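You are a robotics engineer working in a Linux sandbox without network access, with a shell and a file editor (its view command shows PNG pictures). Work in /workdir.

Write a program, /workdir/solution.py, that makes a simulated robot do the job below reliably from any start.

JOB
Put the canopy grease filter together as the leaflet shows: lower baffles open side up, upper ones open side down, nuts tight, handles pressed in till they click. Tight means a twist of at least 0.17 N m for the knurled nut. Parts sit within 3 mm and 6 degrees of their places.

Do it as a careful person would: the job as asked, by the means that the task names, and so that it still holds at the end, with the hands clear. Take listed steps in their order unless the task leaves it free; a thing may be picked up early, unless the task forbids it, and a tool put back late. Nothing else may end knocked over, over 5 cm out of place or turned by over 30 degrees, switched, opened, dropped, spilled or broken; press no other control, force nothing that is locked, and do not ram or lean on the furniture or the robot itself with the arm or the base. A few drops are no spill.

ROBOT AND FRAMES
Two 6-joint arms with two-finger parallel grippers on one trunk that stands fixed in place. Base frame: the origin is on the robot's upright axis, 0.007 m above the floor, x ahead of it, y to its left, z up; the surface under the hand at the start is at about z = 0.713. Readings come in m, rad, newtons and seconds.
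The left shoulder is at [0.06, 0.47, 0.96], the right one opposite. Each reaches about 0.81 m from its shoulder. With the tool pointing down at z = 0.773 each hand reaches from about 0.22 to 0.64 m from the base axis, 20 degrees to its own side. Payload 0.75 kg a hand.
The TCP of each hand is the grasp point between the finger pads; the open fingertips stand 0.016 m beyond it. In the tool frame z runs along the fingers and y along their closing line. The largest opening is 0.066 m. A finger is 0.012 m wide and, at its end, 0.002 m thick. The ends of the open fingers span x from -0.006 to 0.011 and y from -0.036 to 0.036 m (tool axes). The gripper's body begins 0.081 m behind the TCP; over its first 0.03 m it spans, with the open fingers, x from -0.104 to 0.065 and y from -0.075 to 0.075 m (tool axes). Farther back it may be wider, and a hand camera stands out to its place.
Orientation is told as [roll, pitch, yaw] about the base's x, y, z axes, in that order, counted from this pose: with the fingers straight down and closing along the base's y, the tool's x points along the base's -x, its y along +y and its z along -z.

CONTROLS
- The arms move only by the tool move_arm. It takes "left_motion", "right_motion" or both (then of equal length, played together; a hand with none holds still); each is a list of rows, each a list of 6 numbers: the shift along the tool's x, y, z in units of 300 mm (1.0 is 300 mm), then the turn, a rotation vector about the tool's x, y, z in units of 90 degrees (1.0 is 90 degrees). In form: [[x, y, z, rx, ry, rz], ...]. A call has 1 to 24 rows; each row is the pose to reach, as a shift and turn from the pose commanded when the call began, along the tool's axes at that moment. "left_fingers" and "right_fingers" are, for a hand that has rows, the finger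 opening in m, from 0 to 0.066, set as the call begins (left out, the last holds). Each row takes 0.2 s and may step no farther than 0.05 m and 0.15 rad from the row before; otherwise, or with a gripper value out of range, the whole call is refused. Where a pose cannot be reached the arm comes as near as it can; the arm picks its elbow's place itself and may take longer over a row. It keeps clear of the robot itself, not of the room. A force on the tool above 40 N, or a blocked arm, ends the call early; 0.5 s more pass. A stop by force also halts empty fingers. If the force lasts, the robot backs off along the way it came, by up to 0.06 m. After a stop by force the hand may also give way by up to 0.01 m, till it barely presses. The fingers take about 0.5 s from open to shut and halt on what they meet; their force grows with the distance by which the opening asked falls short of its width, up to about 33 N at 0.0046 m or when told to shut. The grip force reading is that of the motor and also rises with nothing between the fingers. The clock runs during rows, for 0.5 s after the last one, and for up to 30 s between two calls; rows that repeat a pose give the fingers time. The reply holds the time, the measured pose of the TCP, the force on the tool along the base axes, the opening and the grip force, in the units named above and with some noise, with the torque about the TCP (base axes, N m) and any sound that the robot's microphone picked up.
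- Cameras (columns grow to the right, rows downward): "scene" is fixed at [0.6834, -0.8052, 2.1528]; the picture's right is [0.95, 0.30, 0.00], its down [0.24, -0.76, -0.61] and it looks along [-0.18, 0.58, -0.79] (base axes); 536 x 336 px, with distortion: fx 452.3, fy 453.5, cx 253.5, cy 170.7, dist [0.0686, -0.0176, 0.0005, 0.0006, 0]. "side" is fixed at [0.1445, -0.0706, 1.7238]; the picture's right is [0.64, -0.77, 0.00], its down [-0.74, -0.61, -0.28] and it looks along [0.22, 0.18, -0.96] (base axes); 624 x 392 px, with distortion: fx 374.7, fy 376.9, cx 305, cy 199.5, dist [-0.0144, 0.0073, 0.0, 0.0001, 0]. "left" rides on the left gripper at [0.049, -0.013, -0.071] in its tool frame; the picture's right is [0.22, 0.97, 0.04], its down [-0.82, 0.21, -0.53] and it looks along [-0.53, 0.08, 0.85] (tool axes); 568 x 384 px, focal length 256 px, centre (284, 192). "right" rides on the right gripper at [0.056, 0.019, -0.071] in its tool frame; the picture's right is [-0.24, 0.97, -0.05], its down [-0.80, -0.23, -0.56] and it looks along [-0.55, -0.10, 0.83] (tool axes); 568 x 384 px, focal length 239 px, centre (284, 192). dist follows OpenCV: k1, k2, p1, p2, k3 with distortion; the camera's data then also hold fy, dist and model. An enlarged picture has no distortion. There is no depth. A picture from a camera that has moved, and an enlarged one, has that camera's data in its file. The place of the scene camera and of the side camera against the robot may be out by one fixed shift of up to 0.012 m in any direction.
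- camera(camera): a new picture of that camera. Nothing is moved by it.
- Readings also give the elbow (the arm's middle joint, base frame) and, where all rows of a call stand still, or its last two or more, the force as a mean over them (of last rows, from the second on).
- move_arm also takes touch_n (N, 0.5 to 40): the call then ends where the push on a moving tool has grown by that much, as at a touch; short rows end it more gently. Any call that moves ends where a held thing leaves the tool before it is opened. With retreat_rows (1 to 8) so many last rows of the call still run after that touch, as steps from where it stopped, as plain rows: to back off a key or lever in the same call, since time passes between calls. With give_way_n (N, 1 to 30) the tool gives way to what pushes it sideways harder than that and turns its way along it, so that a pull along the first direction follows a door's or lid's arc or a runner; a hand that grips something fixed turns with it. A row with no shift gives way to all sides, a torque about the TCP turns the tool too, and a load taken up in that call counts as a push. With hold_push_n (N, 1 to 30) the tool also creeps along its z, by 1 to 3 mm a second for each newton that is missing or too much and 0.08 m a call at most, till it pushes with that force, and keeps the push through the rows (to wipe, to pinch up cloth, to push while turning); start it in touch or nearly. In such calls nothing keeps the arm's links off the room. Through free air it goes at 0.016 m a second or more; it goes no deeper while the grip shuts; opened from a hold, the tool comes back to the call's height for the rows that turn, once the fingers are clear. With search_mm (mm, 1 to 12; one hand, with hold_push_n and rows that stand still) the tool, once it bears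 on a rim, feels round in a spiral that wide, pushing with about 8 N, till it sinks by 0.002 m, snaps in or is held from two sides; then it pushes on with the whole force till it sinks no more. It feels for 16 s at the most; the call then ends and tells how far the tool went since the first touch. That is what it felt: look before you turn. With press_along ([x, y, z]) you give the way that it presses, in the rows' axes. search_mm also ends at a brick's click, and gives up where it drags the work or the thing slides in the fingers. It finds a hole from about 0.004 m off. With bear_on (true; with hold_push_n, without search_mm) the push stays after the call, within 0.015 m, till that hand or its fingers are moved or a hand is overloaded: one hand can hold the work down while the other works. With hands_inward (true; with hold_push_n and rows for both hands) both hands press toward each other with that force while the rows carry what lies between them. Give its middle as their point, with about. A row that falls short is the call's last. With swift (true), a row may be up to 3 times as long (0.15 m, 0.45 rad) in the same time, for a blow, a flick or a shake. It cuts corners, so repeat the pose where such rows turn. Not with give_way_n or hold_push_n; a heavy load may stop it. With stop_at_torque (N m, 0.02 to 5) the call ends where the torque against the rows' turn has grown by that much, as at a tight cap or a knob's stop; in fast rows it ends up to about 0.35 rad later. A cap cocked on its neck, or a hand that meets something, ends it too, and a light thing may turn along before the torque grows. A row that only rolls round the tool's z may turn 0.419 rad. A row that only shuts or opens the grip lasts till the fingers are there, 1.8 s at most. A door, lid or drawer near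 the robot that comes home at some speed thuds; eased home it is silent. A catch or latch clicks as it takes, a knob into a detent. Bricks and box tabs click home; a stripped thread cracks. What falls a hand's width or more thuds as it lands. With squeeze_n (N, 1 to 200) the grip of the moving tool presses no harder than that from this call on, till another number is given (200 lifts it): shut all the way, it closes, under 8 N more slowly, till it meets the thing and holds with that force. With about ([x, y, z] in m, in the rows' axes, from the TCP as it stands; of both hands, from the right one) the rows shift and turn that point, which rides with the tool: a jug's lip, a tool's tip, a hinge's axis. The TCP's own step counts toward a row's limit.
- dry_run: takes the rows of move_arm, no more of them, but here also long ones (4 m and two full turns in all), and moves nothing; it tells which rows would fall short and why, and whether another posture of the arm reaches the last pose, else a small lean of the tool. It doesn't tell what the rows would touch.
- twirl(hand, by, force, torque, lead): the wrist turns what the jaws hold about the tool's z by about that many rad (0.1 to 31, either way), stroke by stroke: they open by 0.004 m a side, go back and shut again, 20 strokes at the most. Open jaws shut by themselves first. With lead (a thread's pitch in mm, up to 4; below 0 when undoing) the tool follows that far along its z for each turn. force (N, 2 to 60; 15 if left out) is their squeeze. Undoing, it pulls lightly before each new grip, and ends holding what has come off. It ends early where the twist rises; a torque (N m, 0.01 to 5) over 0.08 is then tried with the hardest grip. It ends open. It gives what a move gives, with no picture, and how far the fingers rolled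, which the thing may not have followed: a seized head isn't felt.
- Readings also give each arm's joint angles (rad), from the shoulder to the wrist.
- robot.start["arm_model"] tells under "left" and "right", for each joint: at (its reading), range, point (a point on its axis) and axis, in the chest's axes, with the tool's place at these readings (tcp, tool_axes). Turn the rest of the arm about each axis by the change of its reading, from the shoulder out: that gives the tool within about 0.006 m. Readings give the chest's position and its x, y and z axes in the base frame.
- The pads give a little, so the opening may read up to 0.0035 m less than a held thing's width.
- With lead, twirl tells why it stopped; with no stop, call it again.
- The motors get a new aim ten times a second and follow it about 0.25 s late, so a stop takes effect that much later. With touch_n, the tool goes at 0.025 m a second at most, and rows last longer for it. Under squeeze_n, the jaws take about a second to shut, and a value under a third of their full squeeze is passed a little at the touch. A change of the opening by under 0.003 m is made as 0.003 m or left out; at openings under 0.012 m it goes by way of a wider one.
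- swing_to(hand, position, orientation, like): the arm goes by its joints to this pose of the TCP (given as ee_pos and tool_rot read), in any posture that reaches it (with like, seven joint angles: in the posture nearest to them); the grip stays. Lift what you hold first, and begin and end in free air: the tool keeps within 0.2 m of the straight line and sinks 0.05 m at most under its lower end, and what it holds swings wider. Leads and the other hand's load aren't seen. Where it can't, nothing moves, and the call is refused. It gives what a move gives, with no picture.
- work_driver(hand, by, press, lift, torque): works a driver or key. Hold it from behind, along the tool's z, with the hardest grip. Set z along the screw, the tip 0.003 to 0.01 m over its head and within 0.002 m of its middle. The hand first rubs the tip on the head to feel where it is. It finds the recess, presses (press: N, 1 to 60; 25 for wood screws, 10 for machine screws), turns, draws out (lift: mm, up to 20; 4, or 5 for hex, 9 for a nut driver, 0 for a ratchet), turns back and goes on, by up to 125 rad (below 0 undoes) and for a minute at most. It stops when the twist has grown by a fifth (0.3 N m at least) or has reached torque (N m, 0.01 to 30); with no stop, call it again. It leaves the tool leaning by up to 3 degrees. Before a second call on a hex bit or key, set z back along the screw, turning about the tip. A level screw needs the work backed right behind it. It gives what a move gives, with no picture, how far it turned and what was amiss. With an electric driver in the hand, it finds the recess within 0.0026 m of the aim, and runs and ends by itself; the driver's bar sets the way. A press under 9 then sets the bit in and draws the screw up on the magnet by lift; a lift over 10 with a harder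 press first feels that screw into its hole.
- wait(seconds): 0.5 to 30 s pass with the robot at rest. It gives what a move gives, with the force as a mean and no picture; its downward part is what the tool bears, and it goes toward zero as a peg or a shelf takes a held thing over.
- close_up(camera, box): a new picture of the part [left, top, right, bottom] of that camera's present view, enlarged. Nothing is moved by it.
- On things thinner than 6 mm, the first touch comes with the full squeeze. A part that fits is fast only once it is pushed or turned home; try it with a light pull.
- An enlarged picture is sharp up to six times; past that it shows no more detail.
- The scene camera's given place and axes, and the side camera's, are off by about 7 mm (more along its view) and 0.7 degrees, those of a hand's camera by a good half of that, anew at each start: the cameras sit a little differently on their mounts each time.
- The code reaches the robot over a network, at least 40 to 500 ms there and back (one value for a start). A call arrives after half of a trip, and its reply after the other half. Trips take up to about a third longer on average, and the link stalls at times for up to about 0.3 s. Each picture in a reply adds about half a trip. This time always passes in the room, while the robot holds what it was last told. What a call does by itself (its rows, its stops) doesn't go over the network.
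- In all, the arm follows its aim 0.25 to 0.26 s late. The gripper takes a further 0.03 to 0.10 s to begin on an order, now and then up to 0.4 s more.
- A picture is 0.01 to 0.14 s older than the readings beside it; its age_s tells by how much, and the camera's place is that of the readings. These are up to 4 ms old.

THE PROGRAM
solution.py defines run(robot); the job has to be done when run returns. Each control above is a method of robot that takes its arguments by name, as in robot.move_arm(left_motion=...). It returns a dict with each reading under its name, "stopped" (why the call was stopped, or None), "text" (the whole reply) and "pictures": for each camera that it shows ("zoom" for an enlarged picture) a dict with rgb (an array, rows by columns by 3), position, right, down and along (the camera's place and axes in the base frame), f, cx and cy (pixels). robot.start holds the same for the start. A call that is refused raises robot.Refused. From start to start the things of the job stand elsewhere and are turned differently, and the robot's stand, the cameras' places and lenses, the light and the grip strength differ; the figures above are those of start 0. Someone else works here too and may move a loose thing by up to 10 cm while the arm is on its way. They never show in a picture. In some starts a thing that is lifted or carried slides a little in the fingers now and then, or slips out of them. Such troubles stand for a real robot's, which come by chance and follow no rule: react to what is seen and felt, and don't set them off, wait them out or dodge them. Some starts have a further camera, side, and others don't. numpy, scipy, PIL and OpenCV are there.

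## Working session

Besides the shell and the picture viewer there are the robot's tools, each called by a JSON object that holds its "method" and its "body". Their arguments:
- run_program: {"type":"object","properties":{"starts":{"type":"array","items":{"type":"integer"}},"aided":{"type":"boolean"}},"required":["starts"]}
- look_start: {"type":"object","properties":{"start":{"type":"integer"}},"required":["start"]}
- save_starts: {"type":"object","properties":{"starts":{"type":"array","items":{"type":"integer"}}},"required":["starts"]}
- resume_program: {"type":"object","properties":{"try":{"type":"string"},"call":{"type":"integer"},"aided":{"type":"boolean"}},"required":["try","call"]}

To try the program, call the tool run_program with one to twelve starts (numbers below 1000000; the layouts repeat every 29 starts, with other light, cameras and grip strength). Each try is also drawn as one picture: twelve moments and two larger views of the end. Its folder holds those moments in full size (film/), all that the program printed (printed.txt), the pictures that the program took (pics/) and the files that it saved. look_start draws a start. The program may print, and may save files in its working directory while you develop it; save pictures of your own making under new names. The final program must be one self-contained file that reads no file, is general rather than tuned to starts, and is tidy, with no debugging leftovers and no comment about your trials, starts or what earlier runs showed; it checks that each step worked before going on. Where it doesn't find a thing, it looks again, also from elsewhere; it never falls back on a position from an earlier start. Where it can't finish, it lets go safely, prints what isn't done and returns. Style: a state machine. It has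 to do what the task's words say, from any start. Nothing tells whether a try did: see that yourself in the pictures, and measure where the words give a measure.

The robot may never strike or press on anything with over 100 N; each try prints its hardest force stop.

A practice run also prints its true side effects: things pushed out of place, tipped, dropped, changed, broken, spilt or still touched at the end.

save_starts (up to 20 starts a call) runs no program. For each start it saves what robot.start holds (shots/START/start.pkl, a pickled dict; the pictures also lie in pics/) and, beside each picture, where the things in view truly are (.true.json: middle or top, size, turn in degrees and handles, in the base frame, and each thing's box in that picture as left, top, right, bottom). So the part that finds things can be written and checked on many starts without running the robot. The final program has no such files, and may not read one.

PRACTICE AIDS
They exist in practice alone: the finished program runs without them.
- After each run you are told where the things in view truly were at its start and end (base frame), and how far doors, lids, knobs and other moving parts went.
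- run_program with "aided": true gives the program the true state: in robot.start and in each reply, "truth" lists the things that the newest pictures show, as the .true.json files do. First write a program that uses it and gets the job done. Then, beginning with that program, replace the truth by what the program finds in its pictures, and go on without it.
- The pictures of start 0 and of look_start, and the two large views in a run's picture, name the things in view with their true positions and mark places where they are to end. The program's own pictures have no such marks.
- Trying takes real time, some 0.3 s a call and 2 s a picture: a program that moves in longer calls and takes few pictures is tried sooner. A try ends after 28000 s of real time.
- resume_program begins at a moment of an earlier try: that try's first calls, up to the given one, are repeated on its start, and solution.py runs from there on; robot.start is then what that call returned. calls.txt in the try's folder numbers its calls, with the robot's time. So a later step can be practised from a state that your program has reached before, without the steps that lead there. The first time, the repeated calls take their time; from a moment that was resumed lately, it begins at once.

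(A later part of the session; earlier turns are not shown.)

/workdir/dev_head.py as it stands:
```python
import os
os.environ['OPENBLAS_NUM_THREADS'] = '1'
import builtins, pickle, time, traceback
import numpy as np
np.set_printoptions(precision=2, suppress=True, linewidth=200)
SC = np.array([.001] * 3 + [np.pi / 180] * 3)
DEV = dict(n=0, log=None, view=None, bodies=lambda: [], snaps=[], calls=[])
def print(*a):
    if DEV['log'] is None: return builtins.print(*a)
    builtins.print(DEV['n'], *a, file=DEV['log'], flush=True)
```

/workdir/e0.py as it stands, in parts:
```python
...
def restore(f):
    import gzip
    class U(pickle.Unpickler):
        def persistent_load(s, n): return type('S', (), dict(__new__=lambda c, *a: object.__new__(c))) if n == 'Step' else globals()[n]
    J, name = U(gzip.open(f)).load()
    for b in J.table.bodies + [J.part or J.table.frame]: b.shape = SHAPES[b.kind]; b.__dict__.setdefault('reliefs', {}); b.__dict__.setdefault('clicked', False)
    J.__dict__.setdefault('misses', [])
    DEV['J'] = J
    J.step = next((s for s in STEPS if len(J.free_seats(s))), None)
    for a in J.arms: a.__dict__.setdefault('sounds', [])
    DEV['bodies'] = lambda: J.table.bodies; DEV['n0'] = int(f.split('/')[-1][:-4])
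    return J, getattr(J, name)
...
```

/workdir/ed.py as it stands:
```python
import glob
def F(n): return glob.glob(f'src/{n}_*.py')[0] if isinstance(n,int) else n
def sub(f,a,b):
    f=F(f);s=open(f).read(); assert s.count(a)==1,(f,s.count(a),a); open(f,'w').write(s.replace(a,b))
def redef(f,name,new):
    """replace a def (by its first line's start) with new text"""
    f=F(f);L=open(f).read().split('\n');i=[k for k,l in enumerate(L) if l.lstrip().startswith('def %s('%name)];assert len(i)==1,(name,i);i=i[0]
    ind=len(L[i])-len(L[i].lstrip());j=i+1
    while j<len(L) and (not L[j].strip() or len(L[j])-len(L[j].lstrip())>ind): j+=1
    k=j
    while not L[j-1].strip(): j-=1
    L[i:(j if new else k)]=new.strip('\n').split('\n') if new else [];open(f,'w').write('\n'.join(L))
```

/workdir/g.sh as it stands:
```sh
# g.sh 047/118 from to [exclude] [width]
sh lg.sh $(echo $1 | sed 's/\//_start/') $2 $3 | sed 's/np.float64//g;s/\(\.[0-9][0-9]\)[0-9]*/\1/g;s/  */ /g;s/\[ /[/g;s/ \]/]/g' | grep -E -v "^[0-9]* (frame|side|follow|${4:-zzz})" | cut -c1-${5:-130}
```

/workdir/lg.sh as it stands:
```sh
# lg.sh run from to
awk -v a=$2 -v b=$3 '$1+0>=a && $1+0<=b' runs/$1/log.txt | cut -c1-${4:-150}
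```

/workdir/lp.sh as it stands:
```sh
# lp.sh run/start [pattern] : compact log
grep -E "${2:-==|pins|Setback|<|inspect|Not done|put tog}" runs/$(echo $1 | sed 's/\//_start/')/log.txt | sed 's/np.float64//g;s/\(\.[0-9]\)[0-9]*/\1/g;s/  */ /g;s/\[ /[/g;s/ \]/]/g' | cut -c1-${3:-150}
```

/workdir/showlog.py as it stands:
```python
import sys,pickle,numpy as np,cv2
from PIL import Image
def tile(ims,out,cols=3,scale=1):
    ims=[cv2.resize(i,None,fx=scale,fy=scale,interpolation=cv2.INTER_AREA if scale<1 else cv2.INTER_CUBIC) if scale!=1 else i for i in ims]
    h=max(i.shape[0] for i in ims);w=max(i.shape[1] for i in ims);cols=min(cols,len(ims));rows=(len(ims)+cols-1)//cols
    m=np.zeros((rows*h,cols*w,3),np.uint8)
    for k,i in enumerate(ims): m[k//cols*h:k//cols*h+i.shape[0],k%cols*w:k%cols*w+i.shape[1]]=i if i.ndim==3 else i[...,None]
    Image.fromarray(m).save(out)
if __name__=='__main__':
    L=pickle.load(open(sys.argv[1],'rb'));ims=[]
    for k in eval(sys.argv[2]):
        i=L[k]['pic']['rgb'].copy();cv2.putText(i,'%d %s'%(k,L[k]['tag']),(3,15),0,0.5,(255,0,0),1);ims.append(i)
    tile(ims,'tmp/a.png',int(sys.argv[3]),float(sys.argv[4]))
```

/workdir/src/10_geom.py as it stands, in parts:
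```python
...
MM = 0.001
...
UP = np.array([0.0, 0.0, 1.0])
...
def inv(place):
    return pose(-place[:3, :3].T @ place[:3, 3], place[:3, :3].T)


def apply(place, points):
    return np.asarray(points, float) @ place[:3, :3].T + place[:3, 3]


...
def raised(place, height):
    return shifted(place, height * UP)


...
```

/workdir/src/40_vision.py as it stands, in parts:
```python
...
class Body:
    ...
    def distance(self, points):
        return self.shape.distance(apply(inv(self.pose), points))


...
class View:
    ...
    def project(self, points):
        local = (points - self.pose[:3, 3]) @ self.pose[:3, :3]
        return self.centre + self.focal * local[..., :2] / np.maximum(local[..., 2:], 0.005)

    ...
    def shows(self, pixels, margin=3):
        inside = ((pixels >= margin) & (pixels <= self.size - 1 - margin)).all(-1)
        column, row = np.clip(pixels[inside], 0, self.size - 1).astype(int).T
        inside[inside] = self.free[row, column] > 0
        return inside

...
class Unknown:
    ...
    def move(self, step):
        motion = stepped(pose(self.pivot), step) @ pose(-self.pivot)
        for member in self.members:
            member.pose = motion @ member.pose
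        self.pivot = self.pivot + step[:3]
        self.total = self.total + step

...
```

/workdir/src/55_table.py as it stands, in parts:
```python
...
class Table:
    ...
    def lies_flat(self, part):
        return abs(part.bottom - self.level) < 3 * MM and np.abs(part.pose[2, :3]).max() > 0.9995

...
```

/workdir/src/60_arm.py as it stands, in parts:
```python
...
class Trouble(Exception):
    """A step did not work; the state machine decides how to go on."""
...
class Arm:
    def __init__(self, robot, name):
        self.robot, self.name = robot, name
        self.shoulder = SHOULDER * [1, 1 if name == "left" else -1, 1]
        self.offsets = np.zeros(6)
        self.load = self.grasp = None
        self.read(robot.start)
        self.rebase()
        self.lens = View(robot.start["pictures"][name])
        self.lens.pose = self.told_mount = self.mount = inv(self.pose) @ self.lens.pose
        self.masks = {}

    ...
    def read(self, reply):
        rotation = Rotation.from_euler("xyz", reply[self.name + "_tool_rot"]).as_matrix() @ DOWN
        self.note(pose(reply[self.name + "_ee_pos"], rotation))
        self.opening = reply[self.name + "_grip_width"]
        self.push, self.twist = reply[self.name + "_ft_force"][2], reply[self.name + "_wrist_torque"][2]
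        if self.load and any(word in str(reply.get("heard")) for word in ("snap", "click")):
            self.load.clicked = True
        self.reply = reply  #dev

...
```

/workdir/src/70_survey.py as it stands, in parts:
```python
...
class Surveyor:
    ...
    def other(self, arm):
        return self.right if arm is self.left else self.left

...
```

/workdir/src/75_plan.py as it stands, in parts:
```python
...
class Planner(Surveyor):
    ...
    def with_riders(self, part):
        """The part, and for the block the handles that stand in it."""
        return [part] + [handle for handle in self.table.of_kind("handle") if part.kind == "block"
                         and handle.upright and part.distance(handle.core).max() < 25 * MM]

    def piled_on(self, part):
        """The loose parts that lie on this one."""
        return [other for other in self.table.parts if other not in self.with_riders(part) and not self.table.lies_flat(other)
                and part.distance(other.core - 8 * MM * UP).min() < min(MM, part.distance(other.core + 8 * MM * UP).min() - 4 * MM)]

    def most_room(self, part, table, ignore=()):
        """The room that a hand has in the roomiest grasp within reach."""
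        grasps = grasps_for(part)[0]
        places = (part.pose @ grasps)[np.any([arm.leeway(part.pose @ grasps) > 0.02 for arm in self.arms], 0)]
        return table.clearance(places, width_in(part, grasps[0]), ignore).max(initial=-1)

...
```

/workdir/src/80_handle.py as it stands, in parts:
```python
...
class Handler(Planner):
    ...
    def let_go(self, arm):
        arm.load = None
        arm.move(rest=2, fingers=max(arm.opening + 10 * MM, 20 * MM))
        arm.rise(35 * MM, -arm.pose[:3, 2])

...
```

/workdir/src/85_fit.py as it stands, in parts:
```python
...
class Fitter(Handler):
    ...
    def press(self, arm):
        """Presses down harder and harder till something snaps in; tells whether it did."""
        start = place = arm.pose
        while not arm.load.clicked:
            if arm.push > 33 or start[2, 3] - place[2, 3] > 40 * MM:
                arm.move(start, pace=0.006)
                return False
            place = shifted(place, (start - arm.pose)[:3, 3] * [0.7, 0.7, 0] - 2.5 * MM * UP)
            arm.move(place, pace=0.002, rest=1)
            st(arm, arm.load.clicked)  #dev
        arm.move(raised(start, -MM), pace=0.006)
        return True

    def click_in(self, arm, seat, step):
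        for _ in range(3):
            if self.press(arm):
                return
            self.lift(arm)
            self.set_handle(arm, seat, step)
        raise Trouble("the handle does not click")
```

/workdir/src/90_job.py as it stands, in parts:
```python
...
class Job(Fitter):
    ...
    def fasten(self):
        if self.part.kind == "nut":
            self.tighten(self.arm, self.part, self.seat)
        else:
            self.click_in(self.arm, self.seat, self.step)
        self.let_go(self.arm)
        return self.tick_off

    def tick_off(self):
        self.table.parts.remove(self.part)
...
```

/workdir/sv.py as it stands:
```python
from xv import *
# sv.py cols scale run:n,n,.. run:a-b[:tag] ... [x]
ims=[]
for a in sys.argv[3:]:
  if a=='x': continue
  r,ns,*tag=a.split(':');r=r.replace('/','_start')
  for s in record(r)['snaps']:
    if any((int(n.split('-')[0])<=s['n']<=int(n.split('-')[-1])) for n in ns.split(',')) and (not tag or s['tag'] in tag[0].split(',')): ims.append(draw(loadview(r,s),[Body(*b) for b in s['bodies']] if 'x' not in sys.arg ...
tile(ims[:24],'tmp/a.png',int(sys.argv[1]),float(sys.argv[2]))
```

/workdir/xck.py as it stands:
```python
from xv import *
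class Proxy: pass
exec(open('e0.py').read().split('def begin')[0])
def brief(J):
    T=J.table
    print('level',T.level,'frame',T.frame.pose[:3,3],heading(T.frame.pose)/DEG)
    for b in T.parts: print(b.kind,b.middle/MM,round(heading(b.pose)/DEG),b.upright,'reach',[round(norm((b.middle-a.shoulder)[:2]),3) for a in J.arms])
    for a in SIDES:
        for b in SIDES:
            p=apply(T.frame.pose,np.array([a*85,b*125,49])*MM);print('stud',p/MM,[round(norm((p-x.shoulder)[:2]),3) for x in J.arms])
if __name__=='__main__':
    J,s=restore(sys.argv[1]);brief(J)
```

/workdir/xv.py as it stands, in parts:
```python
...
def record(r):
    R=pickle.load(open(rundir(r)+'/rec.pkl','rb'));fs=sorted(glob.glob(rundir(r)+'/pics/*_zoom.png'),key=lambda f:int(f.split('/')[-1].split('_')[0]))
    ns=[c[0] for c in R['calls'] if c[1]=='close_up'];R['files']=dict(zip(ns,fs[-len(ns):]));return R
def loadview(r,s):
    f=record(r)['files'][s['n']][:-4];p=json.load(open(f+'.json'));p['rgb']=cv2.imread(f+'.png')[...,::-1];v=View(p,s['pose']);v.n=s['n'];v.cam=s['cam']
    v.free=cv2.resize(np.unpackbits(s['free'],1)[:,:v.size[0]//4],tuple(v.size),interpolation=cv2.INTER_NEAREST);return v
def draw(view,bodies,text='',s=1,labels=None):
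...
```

```bash
cd /workdir && sh g.sh 054/161 900 1010 'frame\|side\|load' | cut -c1-170 | head -60;  sh g.sh 054/161 1300 1365 'frame\|side\|load' | cut -c1-170 | head -20; python sv.py 3 1.0 054/161:913-927
```

```text
902 pins [0.72 0.71] [-0.12 0.08 -0.04 0.22 0.38 -0.05] [0.39 -0.03 -5.99 0.39 0.07 -5.8]
903 False tip [85.29 4.2 59.35] F [-6.0, 4.8, 7.4] T [0.11, 0.13, -0.06] w 0.01 33.0 roll -1.93
904 False tip [85.96 3.86 58.85] F [2.4, 1.3, 11.4] T [0.36, 0.09, -0.04] w 0.01 32.6 roll -1.92
905 False tip [86.21 3.41 58.15] F [1.9, 0.4, 14.3] T [0.31, 0.16, -0.12] w 0.01 32.7 roll -1.92
906 False tip [86.31 3.24 58.04] F [0.3, 0.7, 17.9] T [0.28, 0.14, -0.12] w 0.01 32.8 roll -1.91
907 False tip [86.43 3.14 57.84] F [-0.1, 0.6, 19.4] T [0.22, 0.17, -0.16] w 0.01 33.4 roll -1.91
908 False tip [86.37 3.28 57.85] F [0.2, 1.6, 20.4] T [0.05, 0.05, -0.05] w 0.01 32.7 roll -1.9
909 False tip [86.28 3.39 57.76] F [3.0, -2.1, 20.9] T [0.11, 0.2, -0.14] w 0.01 33.2 roll -1.9
910 < move_arm snap
910 True tip [85.85 3.42 57.46] F [0.5, 0.1, 25.1] T [0.1, 0.08, -0.15] w 0.01 32.8 roll -1.9
911 < move_arm pop
913 == fetch handles 0.0 left [0.59 0.44] [0. 0. 18.] [0. 0. -1.]
915 confirm handle 0.0 [0.13 -0.03 0. -0. -0. -0.01]
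915 Setback: the handle is not where it was
927 review 0.05 5
927 guesses [0. 0. 0. 0. 0. 0.]
927 handle 0.00 | 0.00
938 review 0.13 10
938 guesses [0. 0. 0. 0. 0. 0.]
938 handle 0.01 | 0.00
950 review 0.25 16
950 guesses [0. 0. 0. 0. 0. 0.]
950 handle 0.49 | 0.40
979 review 1 26
979 guesses [0. 0. 0. 0. 0. 0.]
979 handle 0.54 | 0.45
1007 review 1 36
1007 guesses [0. 0. 0. 0. 0. 0.]
1007 handle 0.39 | 0.24
1007 Setback: there is no part left for the handles
1302 review 0.25 16
1302 guesses [0. 0. 0. 0. 0. 0.]
1302 handle 0.44 | 0.01
1331 review 1 26
1331 guesses [0. 0. 0. 0. 0. 0.]
1331 handle 0.44 | 0.43
1359 review 1 36
1359 guesses [0. 0. 0. 0. 0. 0.]
1359 found handle [484.94 175.89 40.97] 112 [-0.09 -0.15 0.99]
1359 handle 0.57 | 0.55
1359 == fetch handles 2.63 left [0.48 0.18] [-10. 0. 19.11] [0.34 -0. -0.94]
1361 confirm handle 0.24 [0.98 -1.39 -0.18 0.05 0.06 -0.68]
1361 Setback: the handle is not where it was
```

View /workdir/tmp/a.png

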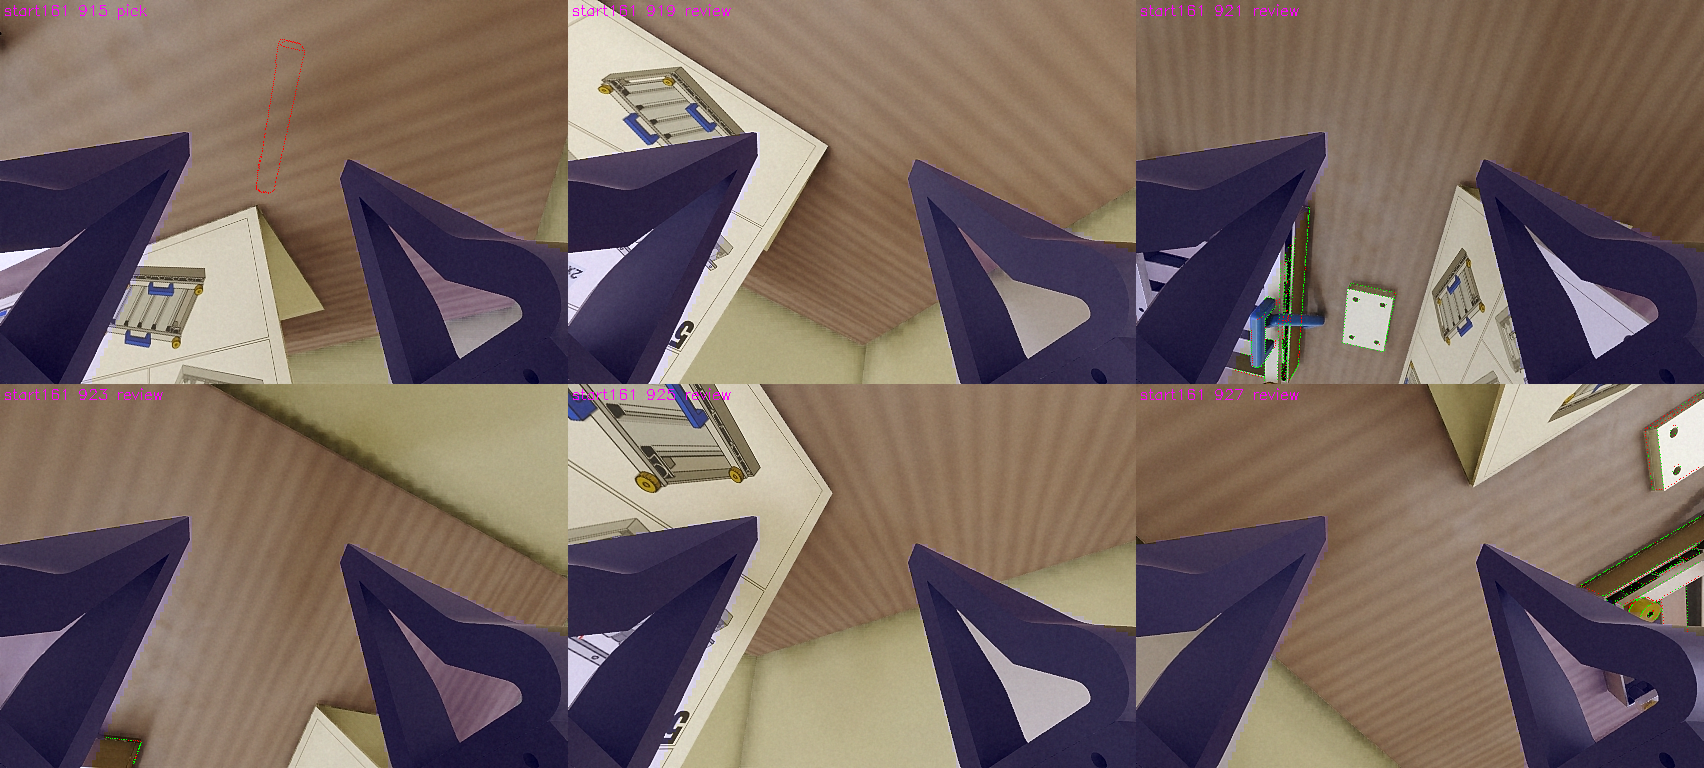

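```bash
cd /workdir && grep -H "pop\|crack" runs/0[2-5]*/log.txt | cut -c1-120; cat runs/0[45]*/log.txt | grep "< move_arm" | sed 's/^[0-9]* *//; s/[0-9.]\+/N/g' | sort | uniq -c | sort -rn | cut -c1-150; sh lp.sh 054/161 'handle|block|spot' | cut -c1-170 | head -30
```

```text
runs/054_start161/log.txt:911   < move_arm  pop
    103 < move_arm stopped in row N (left hand): the torque grew by the amount asked; the com 
     58 < move_arm  snap
     16 < move_arm stopped in row N (left hand): the held thing left the tool; the commanded p 
     13 < move_arm stopped in row N (left hand): it sank and bears again, or is held from two  
      8 < move_arm stopped in row N (right hand): the torque grew by the amount asked; the co 
      5 < move_arm stopped in row N (right hand): the held thing left the tool; the commanded  
      4 < move_arm stopped in row N (left hand): the torque grew by the amount asked; the comm 
      2 < move_arm stopped in row N (right hand): the held thing left the tool; the commanded 
      2 < move_arm stopped in row N (left hand): the held thing left the tool; the commanded  
      1 < move_arm stopped in row N (left hand): the arm was blocked; the commanded pose is no 
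      1 < move_arm stopped in row N (left hand): the arm was blocked (forearm on something ou 
      1 < move_arm  thud
      1 < move_arm  pop
63 block 0.8 | 0.4
63 handle 0.8 0.8 | 0.4
86 spot 600 1.1 [0.4 0.3]
177 spot 600 1.5 [0.3 -0.0]
219 spot 600 1.5 [0.2 -0.0]
321 spot 600 2.9 [0.3 -0.0]
530 spot 600 0.9 [0.5 0.3]
875 == fetch handles 0.1 left [0.5 0.1] [0. 0. 18.2] [-0.1 0. -0.9]
877 confirm handle 0.8 [0.5 -0.0 -0.6 -0.0 0.1 0.3]
884 take left handle room 15.8 (1, array([0.5, 0.9])) (2, array([1.6, 2.8])) w 10.8 -0.7 [-2.4 0.6 -2.9 0.1 0.5 0.0]
913 == fetch handles 0.0 left [0.5 0.4] [0. 0. 18.] [0. 0. -1.]
915 confirm handle 0.0 [0.1 -0.0 0. -0. -0. -0.0]
915 Setback: the handle is not where it was
927 handle 0.0 | 0.0
938 handle 0.0 | 0.0
950 handle 0.4 | 0.4
979 handle 0.5 | 0.4
1007 handle 0.3 | 0.2
1007 Setback: there is no part left for the handles
1018 handle 0.0 | 0.0
1030 handle 0.0 | 0.0
1042 handle 0.3 | 0.3
1065 handle 0.4 | 0.3
1090 handle 0.3 | 0.3
1090 Setback: there is no part left for the handles
1100 handle 0.0 | 0.0
1112 handle 0.0 | 0.0
1125 handle 0.1 | 0.0
1150 handle 0.4 | 0.4
1177 handle 0.3 | 0.3
```

View /workdir/runs/054_start161/film.png

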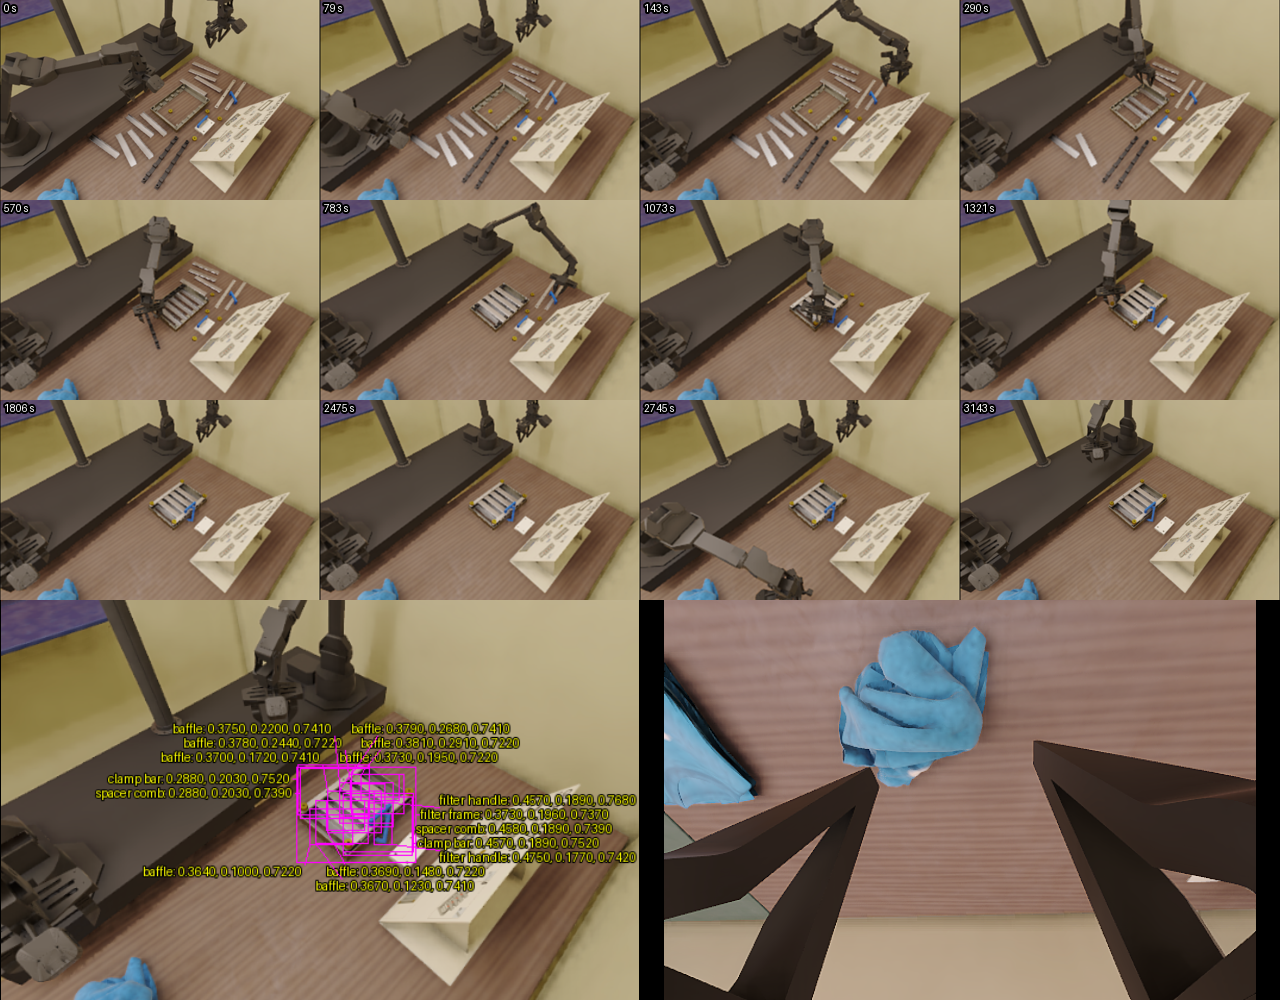

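```bash
cd /workdir && python - <<'E'
from ed import *
redef(75,'piled_on','''
    def piled_on(self, part):
        """The loose parts that lie on this one or bridge it."""
        def is_over(other):
            under = min(part.distance(other.core - drop * MM * UP).min() for drop in range(8, 33, 6))
            return under < min(MM, part.distance(other.core + 8 * MM * UP).min() - 4 * MM)

        return [other for other in self.table.parts if other not in self.with_riders(part)
                and (other.kind == "handle" or not self.table.lies_flat(other)) and is_over(other)]
''')
sub(60,'''        if self.load and any(word in str(reply.get("heard")) for word in ("snap", "click")):
            self.load.clicked = True
''','''        self.last_load = self.load or self.last_load
        for sound in re.findall("snap|click|pop", str(reply.get("heard"))) if self.last_load else ():
            self.last_load.clicked = sound != "pop"
''')
sub(60,'self.load = self.grasp = None','self.load = self.last_load = self.grasp = None')
sub(85,'''        arm.move(raised(start, -MM), pace=0.006)
        return True''','''        arm.move(raised(arm.pose, -4 * MM), pace=0.006)
        return arm.load.clicked''')
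sub(90,'''            self.click_in(self.arm, self.seat, self.step)
        self.let_go(self.arm)
''','''            self.click_in(self.arm, self.seat, self.step)
        self.let_go(self.arm)
        if self.part.kind == "handle" and not self.part.clicked:
            raise Trouble("the handle has popped out again")
''')
sub('e0.py',"a.__dict__.setdefault('sounds', [])","a.__dict__.setdefault('last_load', None)")
E
cat src/50_find.py | sed -n 1,218p; cat xhf.py
```

```text
# ---------------------------------------------------------------------------
# Finding parts. The edges of many views are laid onto level planes, where
# those of that height add up; matches in them are then tried on the views.
# ---------------------------------------------------------------------------

CELL = 1.5 * MM


def edge_pixels(view):
    """The view's edge pixels, the direction in which each edge runs, and its strength."""
    if view.edges is None:
        grey = view.tone.mean(2, keepdims=True)
        tone = cv2.GaussianBlur(1000 * (grey + 2 * (view.tone - grey)), (0, 0), 0.7)
        dx, dy = cv2.Scharr(tone, -1, 1, 0, scale=0.25), cv2.Scharr(tone, -1, 0, 1, scale=0.25)
        edges = cv2.Canny(dx.astype(np.int16), dy.astype(np.int16), 150, 300, L2gradient=True)
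        found = np.nonzero(edges * view.free)
        sine, cosine = (cv2.GaussianBlur(x.sum(2), (0, 0), 1.2)[found] for x in (2 * dx * dy, dx * dx - dy * dy))
        angle, size = np.arctan2(sine, cosine) / 2, np.hypot(sine, cosine) ** 0.5
        view.edges = np.c_[found[::-1]], np.c_[-np.sin(angle), np.cos(angle)], size / (size + 200)
    return view.edges


class Evidence:
    def __init__(self, views, low, high, level):
        self.low, self.planes = np.asarray(low), {}
        self.size = ((np.asarray(high) - self.low) / CELL / 4).astype(int) * 4
        grid = np.stack(np.meshgrid(*[np.arange(1.5, n, 4) for n in self.size]), -1) * CELL + self.low
        grid = np.dstack([grid, np.full(grid.shape[:2], level + 10 * MM)])
        cover, records = 0, []
        for view in views:
            cover = cover + sharpness(view.pose, view.focal, grid) * view.shows(view.project(grid), 0)
            pixels, run, strength = edge_pixels(view)
            points = view.on_level(pixels, level)
            run = (view.on_level(pixels + run / np.abs(run).max(1, keepdims=True), level) - points) @ [1, 1j, 0]
            vote = strength * sharpness(view.pose, view.focal, points) * np.minimum(np.abs(run) / CELL, 3) * np.exp(2j * np.angle(run))
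            records.append((points, (view.pose[:3, 3] - points) / (view.pose[2, 3] - level), vote))
        self.points, self.rise, self.votes = map(np.concatenate, zip(*records))
        self.cover = cv2.resize(np.float32(cover), tuple(self.size))

    def cells(self, points):
        column, row = np.moveaxis(np.clip((points[..., :2] - self.low) / CELL + 0.5, 0, self.size - 1).astype(int), -1, 0)
        return row * self.size[0] + column

    def plane(self, height):
        """Per cell, the mean edge at this height, as a complex number at twice the edge's angle."""
        key = round((height - self.points[0, 2]) / (2 * MM))
        if key not in self.planes:
            cells = self.cells(self.points + key * 2 * MM * self.rise)
            total = np.dstack([np.bincount(cells, part, self.size.prod()).reshape(self.size[::-1])
                               for part in (self.votes.real, self.votes.imag)]).astype(np.float32)
            total[[0, -1]] = total[:, [0, -1]] = 0
            self.planes[key] = cv2.GaussianBlur(total, (0, 0), 1.0) * 2.5 / (self.cover[..., None] + 0.1)
        return self.planes[key]

    def matches(self, body, count):
        """The best merits and places for a body, which is given as it lies but at x = y = 0."""
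        shape = body.shape
        points, along = apply(body.pose, shape.points), shape.along @ body.pose[:3, :3].T
        up = body.pose[2, :3]
        shown = (np.abs(along[:, 2]) < 0.5) & ((shape.first @ up > 0.1) != (shape.second @ up > 0.1))
        shown |= np.minimum(shape.first @ up, shape.second @ up) > 0.99
        shown &= ~shape.hides(shape.points, 9 * up)
        points, angles = points[shown], np.angle(along[shown] @ [1, 1j, 0])
        flat = points @ [1, 1j, 0]
        weights = np.where(np.abs(np.cos(angles)) < 0.7, 2.5 if np.ptp(points[:, 0]) > 0.15 else 1, 1)
        order = np.argsort(np.angle(flat - flat.mean()))
        chosen = order[np.searchsorted(np.cumsum(weights[order]), (np.arange(90) + 0.5) / 90 * weights.sum())]

        def merit(origins, yaws, chosen):
            total = 0
            for k in chosen:
                spot = origins + flat[k] * yaws
                cells = self.cells(np.stack([spot.real, spot.imag], -1))
                edge = self.plane(points[k, 2]).view(np.complex64).ravel()[cells]
                total = total + np.clip((edge * (yaws * yaws * np.exp(2j * angles[k])).conj()).real, -0.1, 0.5)
            return total / len(chosen)

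        origins, yaws = [], []
        for anchor in chosen[7::15]:
            plane = cv2.GaussianBlur(self.plane(points[anchor, 2]), (0, 0), 1.0).view(np.complex64)[..., 0]
            rows, columns = np.nonzero(np.abs(self.plane(points[anchor, 2]).view(np.complex64)[..., 0]) > 0.3)
            for side in SIDES:
                yaws.append(side * np.exp(1j * (np.angle(plane[rows, columns]) / 2 - angles[anchor])))
                origins.append(self.low @ [1, 1j] + (columns + 1j * rows) * CELL - flat[anchor] * yaws[-1])
        origins, yaws = np.concatenate(origins), np.concatenate(yaws)
        best = np.argsort(-merit(origins, yaws, chosen[::5]))[:3000]
        origins, yaws = origins[best], yaws[best]
        merits = merit(origins, yaws, chosen)
        places = []
        while len(places) < count and len(merits) and merits.max() > 0.15:
            k = merits.argmax()
            places.append((merits[k], pose((origins[k].real, origins[k].imag, 0), rot_z(np.angle(yaws[k]))) @ body.pose))
            apart = (origins + flat.mean() * yaws - origins[k] - flat.mean() * yaws[k]) / yaws[k]
            merits[(np.abs(apart.real) < 0.4 * np.ptp(points[:, 0])) & (np.abs(apart.imag) < 6 * MM)] = 0
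        return places


def sharpness(camera, focal, points):
    """From 0 to 1: how finely a camera shows a level surface at these points."""
    sight = camera[..., :3, 3] - points
    grain = norm(sight) ** 2 / np.maximum(sight[..., 2], MM) / focal
    return 1 / (1 + (grain / (1.5 * MM)) ** 3)


def best_views(views, body, count=5):
    points = apply(body.pose, body.shape.points[::len(body.shape.points) // 40])
    worth = np.array([(sharpness(view.pose, view.focal, points) * view.shows(view.project(points))).mean() for view in views])
    return [views[k] for k in np.argsort(-worth)[:count] if worth[k] > max(0.1, 0.3 * worth.max())]


def tinted(view, kind):
    """For handles, the view with all but blue left out."""
    if kind != "handle":
        return view
    if view.blue is None:
        view.blue = copy.copy(view)
        view.blue.tone = np.dstack([np.clip(view.tone[..., 2] - view.tone[..., 0], 0.15, 0.6)] * 3)
        view.blue.edges = view.blue.distances = None
    view.blue.pose = view.pose
    return view.blue


def coverage(views, points):
    """For each point, by how many sharp views it is shown."""
    return sum((sharpness(view.pose, view.focal, points) * view.shows(view.project(points), 8) for view in views),
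               np.zeros(len(points)))


def unexplained(view, bodies):
    """The view without the edges that these bodies account for."""
    pixels, run, strength = edge_pixels(view)
    known = np.zeros((*view.free.shape, 2), np.float32)
    for outline in (Outline(view, body, gap=3.0) for body in bodies):
        column, row = np.round(outline.pixels).astype(int).T
        known[row, column] = ((outline.run @ [[1], [1j]]) ** 2).view(float)
    known = cv2.blur(known, (5, 5))[pixels[:, 1], pixels[:, 0]] @ [25, 25j]
    new = (known.conj() * (run @ [1, 1j]) ** 2).real < 0.9
    result = copy.copy(view)
    result.edges = pixels[new], run[new], strength[new]
    return result


def blueness(views, handle, others):
    """The share of a handle's bar and posts that the views show as blue."""
    points = [(x, 0, 22) for x in range(-35, 36, 7)] + [(side * PIN_X, 0, z) for side in SIDES for z in (3, 6, 9, 12, 15)]
    points, tints = apply(handle.pose, np.array(points) * MM), []
    for view in views:
        shown = view.shows(view.project(points))
        for other in others:
            shown &= other is handle or ~other.shape.hides(apply(inv(other.pose), points), apply(inv(other.pose), view.pose[:3, 3]))
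        tints += list(view.sample(view.project(points)[None])[0, shown] @ [-1, 0, 1])
    return np.greater(tints, 0.1).sum() / (len(tints) + 1)


def spun(views, handle, level):
    """The handle so turned about its bar that its posts lie over the table and where the views are blue."""
    views, bar = best_views(views, handle), pose([0, 0, 22 * MM])
    spins = [Body("handle", handle.pose @ bar @ pose(rotation=rot_x(angle * DEG)) @ inv(bar)) for angle in range(0, 360, 15)]
    shares = np.array([blueness(views, spin, ()) + 30 * min(spin.bottom + 3 * MM - level, 0) for spin in spins])
    return spins[(np.roll(shares, -1) + 1.1 * shares + np.roll(shares, 1)).argmax()]


def likeness(views, body, others, sigma=1.3):
    """From 0 to 1: how well the views bear out both the long and the short edges of a body."""
    outlines = [Outline(view, body, others) for view in views]
    support = np.concatenate([outline.support(sigma) for outline in outlines])
    along = body.shape.along[np.concatenate([outline.index for outline in outlines])]
    if body.kind == "nut":
        axes = [unit(view.project(body.middle) - view.project(body.pose[:3, 3])) for view in views]
        along = np.concatenate([np.c_[outline.run @ axis, outline.across @ axis] for outline, axis in zip(outlines, axes)])
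    if body.kind == "handle":
        along, support = np.c_[along[:, 0], norm(along[:, 1:])], support * blueness(views, body, others)
    return np.sqrt(np.prod([support[group].sum() / (group.sum() + 2) for group in np.abs(along.T[:2]) > 0.7]))


def relief(view, baffle, others):
    """How unevenly a baffle's top is shaded when seen from the side; None if the view can't tell."""
    x, y = np.meshgrid(np.arange(-80, 81, 8) * MM, np.arange(-10, 11) * MM)
    top = apply(baffle.pose, np.dstack([x, y, np.full(x.shape, baffle.shape.high[2] * baffle.upright)]))
    pixels, eye = view.project(top), view.pose[:3, 3]
    shown = view.shows(pixels)
    for other in others:
        back = inv(other.pose)
        shown &= ~other.shape.hides(apply(back, top.reshape(-1, 3) - 2 * MM * UP), apply(back, eye)).reshape(x.shape)
    _, aside, above = apply(inv(baffle.pose), eye)
    if shown.all(0).sum() < 5 or not 0.4 < abs(aside / above) < 1.7:
        return None
    profile = view.sample(pixels[:, shown.all(0)]).mean(2)
    return np.ptp(np.median(profile - profile.mean(0), 1))


def yellowness(views, points, known):
    """By how much the views show each of these points yellower than the table, but for the known nuts."""
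    total, cover = np.zeros((2, len(points)))
    for view in views:
        if view.yellow is None:
            tint = cv2.GaussianBlur(view.tone[..., 0] - view.tone[..., 2], (0, 0), 1.5)
            tint = np.clip(tint - np.quantile(tint[::4, ::4], 0.8) - 0.05, 0, 0.35)
            view.yellow = cv2.GaussianBlur(cv2.morphologyEx(tint, cv2.MORPH_CLOSE, np.ones((15, 15))), (0, 0), 5)
        tint = view.yellow.copy()
        for nut in known:
            if apply(inv(view.pose), nut.middle)[2] > 0.03:
                cv2.fillConvexPoly(tint, cv2.convexHull(np.int32(view.project(nut.corners))), 0)
        pixels = view.project(points)
        shown = view.shows(pixels)
        column, row = pixels[shown].astype(int).T
        weight = sharpness(view.pose, view.focal, points[shown])
        total[shown] += weight * tint[row, column]
        cover[shown] += weight
    return total / (cover + 1)


def nut_bonus(views, nut):
    """What to add to a nut's likeness for its colour, and for the faint edges of its collar."""
    yellow = yellowness(best_views(views, nut), nut.middle[None], ())[0]
    return np.interp(yellow, (0.035, 0.04, 0.15), (-1, -0.055, 0)) + 0.11 * (not nut.upright)
from xrev import *
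from xpl import ck
DEV['log']=open('/dev/null','w')
def top(T):
    F=sorted(DEV['found'],key=lambda f:-f[0]);out=[]
    for s,b,_ in F:
        if all(norm(b.middle-o.middle)>5*MM or b.pose[:3,2]@o.pose[:3,2]<.9 for _,o in out): out.append((s,b))
    return ' '.join('%.2f(%d,%d,%d;%d)'%(s,*(b.middle-T.level*UP)/MM,np.arccos(np.clip(b.pose[2,2],-1,1))/DEG) for s,b in out[:3])
for st_ in sys.argv[1:]:
    r=f'047_start{st_}';J,n=ck(f'047/{st_}:0');T=J.table
    T.parts=[p for p in T.parts if p.kind!='handle']
    S=[s for s in record(r)['snaps'] if s['n']<=n and s['cam']!='fixed']
    L=[int(l.split()[0]) for l in open(f'runs/{r}/log.txt') if ' offsets ' in l][0]
    vs=[]
    for s in S:
        v=loadview(r,s)
        if s['n']>L or v.pose[2,3]>.5 and locate([v],[T.frame],Unknown(v,spread(8,1.5),T.frame.middle))[0]>.55: vs.append(v)
    T.find(vs,WORK_LOW,WORK_HIGH);builtins.print(st_,'survey',top(T))
    for r,n in cases(r):
        try: J,vs,lo,hi=case(r,n)
        except IndexError: continue
        if J.part.kind!='handle': continue
        J.table.update(vs,lo,hi,J.guesses());builtins.print(st_,n,top(J.table))
```

```bash
cd /workdir && cat xrev.py; sh g.sh 054/152 1090 1434 'frame\|side\|load\|guess\|False' | cut -c1-150 | head -70
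```

```text
from xck import *
from t14 import ortho
def cases(pat):
    out=[]
    for d in sorted(glob.glob('runs/'+pat)):
        r=d.split('/')[1]
        sn=record(r)['snaps']
        for n in sorted(int(f.split('/')[-1][:-4]) for f in glob.glob(d+'/ck/*.pkl')):
            if restore(f'{d}/ck/{n}.pkl')[1].__name__=='review': out.append((r,n))
    return out
def case(r,n,stage=0):
    J,s=restore(f'runs/{r}/ck/{n}.pkl')
    L=[l.split() for l in open(f'runs/{r}/log.txt')];L=[l for l in L if len(l)>3 and l[1]=='review' and int(l[0])>n]
    end=int(L[stage][0])
    vs=[loadview(r,s) for s in record(r)['snaps'] if n<s['n']<=end]
    T=J.table;part=J.part or T.frame
    if part in T.parts: T.parts.remove(part)
    reach=float(L[stage][2])+.06
    return J,vs,np.maximum(part.skin.min(0)[:2]-reach,WORK_LOW),np.minimum(part.skin.max(0)[:2]+reach,WORK_HIGH)
def plan(J,vs,new,text,c=None,half=.19,res=.001):
    T=J.table;c=(J.part or T.frame).middle if c is None else c
    z=np.mean([b.middle[2] for b in new]) if new else T.level+.015
    im,px=ortho(vs,z,c[:2]-half,c[:2]+half,res)
    for b in T.bodies:
        if b in new or b not in T.fitted:
            for p in px(b.corners): cv2.circle(im,tuple(p.tolist()),2 if b in new else 1,(255,0,0) if b in new else (0,255,0),-1)
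    cv2.putText(im,text,(3,15),0,0.5,(255,0,255),1);return im[:int(2*half/res),:int(2*half/res)]
if __name__=='__main__':
    C=[]
    for a in sys.argv[1:]: C+=[(a.split(':')[0].replace('/','_start'),int(a.split(':')[1]))] if ':' in a else cases(a.replace('/','_start'))
    ims=[]
    for r,n in C:
        print('#',r,n);J,vs,lo,hi=case(r,n);old=list(J.table.parts);t=time.time();J.table.update(vs,lo,hi,J.guesses());print('%.0f s'%(time.time()-t))
        ims.append(plan(J,vs,[b for b in J.table.parts if b not in old],f'{r} {n}'))
    tile(ims,'tmp/a.png',4,1)
1094 tight [0.06 0.09 0.2 0.24 0.25 0.27 0.28] 0.05 0.02
1096 == fetch handles 5.19 left [0.62 0.43] [35. 0.3 1.95] [0. -0.81 -0.59]
1099 confirm handle 0.76 [1.2 -0.71 -0.9 1.45 -0.33 -0.15]
1105 take left handle room 13.7 (1, array([1.62, 0.15])) (2, array([0.36, 0.79])) w 10.8 2.7 [2.25 0.17 1.69 -0.08 -0.7 -0.21]
1107 load [0.68 0.77] 0 [-0.61 0.83 -1.5 2.6 -0.34 0.07]
1107 spot 600 3.59 [0.56 0.45]
1109 load [0.69 0.76] 0 [-0.05 0.32 0.14 2.88 0.13 -0.]
1112 == fetch handles 3.21 left [0.56 0.44] [35. 0.3 1.11] [0. -0.78 -0.63]
1114 confirm handle 0.78 [-0.1 -1.25 -0.74 -0.08 0.02 -0.95]
1118 take left handle room 12.2 (0, array([1.47, 1.97])) (1, array([2.59, 2.37])) w 11.0 9.3 [2.25 -0.08 2.18 0.25 -0.47 -0.19]
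1121 load [0.64 0.73] 0 [-0.7 -0.74 0.71 0.17 1.36 -1.17]
1125 pins [0.74 0.73] [-0. 0.43 -0.4 0.31 -0.7 1.37] [-0.71 1.73 6.83 -0.72 3.15 6.98]
1131 pins [0.72 0.72] [-0.18 -0.22 -0.11 -0.2 -0.08 0.12] [-0.64 -1.82 0.06 -0.65 -1.13 0.05]
1137 pins [0.74 0.75] [0.04 0.08 -0.04 -0.35 -0.12 0.13] [0.5 0.9 -0.8 0.5 0.72 -0.69]
1143 pins [0.76] [-0.07 -0.08 -0.18 0.02 -0.09 -0.01] [-0.22 -0.55 -0.91 -0.22 -0.76 -0.7]
1151 inspect handle 0.35 0 [0.85 1.62 2.57 0.07 1.62 2.86] 3.2
1151 Setback: the handle does not lie in its seat
1161 review 0.05 5
1161 guesses [0.54 0.5 0.5 0.5 0.49 0.49]
1161 handle 0.54 | 0.50
1171 review 0.13 10
1171 guesses [0.54 0.51 0.51 0.5 0.5 0.49]
1171 handle 0.54 | 0.51
1186 review 0.25 16
1186 guesses [0.54 0.5 0.5 0.5 0.5 0.49]
1186 handle 0.54 | 0.50
1214 review 1 26
1214 guesses [0.54 0.5 0.5 0.5 0.5 0.49]
1214 handle 0.54 | 0.50
1242 review 1 36
1242 guesses [0.54 0.5 0.5 0.5 0.5 0.5]
1242 handle 0.54 | 0.53
1242 == fetch handles 0.67 left [0.57 0.15] [0. 0. 18.] [0. 0. -1.]
1244 confirm handle 0.82 [-0.99 1.16 -1.14 1.82 2.86 0.11]
1244 Setback: the handle can't be taken that way
1244 == fetch handles 1.8 left [0.57 0.15] [0. 0. 18.46] [0. 0.14 -0.99]
1246 confirm handle 0.79 [0.22 -0.19 -0.16 0.05 -0.02 0.01]
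1250 take left handle room 15.8 (1, array([1.31, 0.68])) (0, array([0.5 , 0.83])) w 11.0 7.0 [-0.48 0.11 0.4 -0.1 -0.19 0.01]
1252 load [0.77 0.74] 0 [-1.39 -0.39 0.32 0.03 -0. -0.03]
1256 pins [0.58 0.75] [1.47 3.94 -0.98 8.76 -0.47 0.12] [2.58 1.15 3.63 2.58 0.87 3.57]
1262 pins [0.79] [0.11 0.12 0.39 -0.04 -0.17 -0.03] [-0.76 -0.52 -1.32 -0.76 -0.4 -1.14]
1263 False tip [85.35 3.96 68.68] F [-3.5, 2.1, -2.1] T [0.05, -0.01, -0.01] w 0.01 33.0 roll -2.14
1264 False tip [84.7 3.79 67.] F [-1.9, 0.8, 1.4] T [0.0, -0.04, 0.0] w 0.01 33.7 roll -2.14
1265 False tip [84.58 4.73 64.29] F [-2.6, 2.4, 4.5] T [0.03, -0.02, 0.03] w 0.01 32.3 roll -2.13
1266 False tip [84.95 4.26 63.49] F [2.8, -1.4, 7.8] T [0.16, 0.05, -0.01] w 0.01 32.5 roll -2.14
1267 False tip [85.1 3.99 63.48] F [-1.6, 3.0, 9.8] T [0.12, 0.11, 0.04] w 0.01 32.5 roll -2.14
1268 < move_arm snap
1268 True tip [85.1 4.41 62.47] F [3.1, -0.6, 16.5] T [0.18, 0.15, 0.01] w 0.01 32.8 roll -2.14
1271 Setback: there is no part left for the handles
1279 review 0.05 4
1279 guesses [0. 0. 0. 0. 0. 0.]
1279 handle 0.01 | 0.00
1290 review 0.13 9
1290 guesses [0.53 0.52 0.51 0.5 0.5 0.5]
1290 handle 0.53 | 0.52
1306 review 0.25 15
1306 guesses [0.54 0.53 0.53 0.53 0.52 0.52]
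1306 handle 0.54 | 0.53
1334 review 1 25
1334 guesses [0.54 0.53 0.53 0.53 0.52 0.52]
1334 handle 0.54 | 0.53
1361 review 1 35
1361 guesses [0.54 0.53 0.52 0.52 0.52 0.52]
1361 handle 0.54 | 0.53
1361 Setback: there is no part left for the handles
1372 review 0.05 5
1372 guesses [0.63 0.57 0.54 0.49 0.46 0.44]
1372 handle 0.63 | 0.57
1383 review 0.13 10
1383 guesses [0.67 0.64 0.61 0.6 0.55 0.54]
```

```bash
cd /workdir && cat xcrop.py | head -30; cat > xcr.py <<'E'
from xv import *
# xcr.py run:a-b x y z(mm over frame) half(mm) [x]
r,ns=sys.argv[1].split(':');r=r.replace('/','_start');ims=[]
for s in record(r)['snaps']:
  if any(int(n.split('-')[0])<=s['n']<=int(n.split('-')[-1]) for n in ns.split(',')):
    F=s['bodies'][0][1];p=apply(F,np.array(sys.argv[2:5],float)*MM);v=loadview(r,s)
    c=v.project(p);h=float(sys.argv[5])*MM*v.focal/apply(inv(v.pose),p)[2]
    if not v.shows(c[None],0)[0] or h<0: continue
    im=draw(v,[] if 'x' in sys.argv else [Body(*b) for b in s['bodies']],'',2)
    im=cv2.resize(cv2.getRectSubPix(im,(int(4*h),int(4*h)),tuple(2*c)),(320,320),interpolation=cv2.INTER_CUBIC)
    cv2.putText(im,str(s['n']),(3,15),0,0.5,(255,0,255),1);ims.append(im)
tile(ims[:10],'tmp/a.png',5,1)
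E
python xcr.py 054/152:1142-1171 -85 0 50 65 x
```

```text
from xpl import *
def crops(r,a,b,P,count=5,half=.02,size=220,bodies=()):
    V=[loadview(r,s) for s in record(r)['snaps'] if a<=s['n']<=b]
    return vcrops(V,P,count,half,size,bodies)
def vcrops(V,P,count=5,half=.02,size=220,bodies=(),text=''):
    L=sorted([v for v in V if len(V)==1 or v.shows(v.project(P[None]),10)[0]],key=lambda v:norm(v.pose[:3,3]-P)/v.focal)
    ims=[]
    for v in L[:count]:
        k=v.focal/((P-v.pose[:3,3])@v.pose[:3,2])*half;c=v.project(P);h=size/2;s=h/k
        im=cv2.warpAffine(v.rgb,np.array([[s,0,h-s*c[0]],[0,s,h-s*c[1]]]),(size,size),flags=cv2.INTER_CUBIC);cv2.putText(im,str(v.n)+' '+text,(3,15),0,.45,(255,0,255));ims.append(im)
        for b in bodies:
            o=Outline(v,b,bodies,1.0)
            for p,g in zip(o.pixels,o.support()): cv2.circle(im,tuple(((p-c)*s+h).astype(int).tolist()),1,(0,255,0) if g>.5 else (255,0,0),-1)
    return ims+[np.zeros((size,size,3),np.uint8)]*(count-len(ims))
if __name__=='__main__':
    ims=[]
    for r,a,b,P in (('6',507,530,(479.5,252.7,34)),('6',700,727,(520,266.5,6)),('15',598,622,(539.5,230.3,6)),('13',696,716,(366.9,-5,6))):
        J,_=ck('028/%s:%d'%(r,a));ims+=crops('028_start'+r,a,b,np.array(P)*MM+J.table.level*UP,6)
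    tile(ims,'tmp/a.png',6,1)
```

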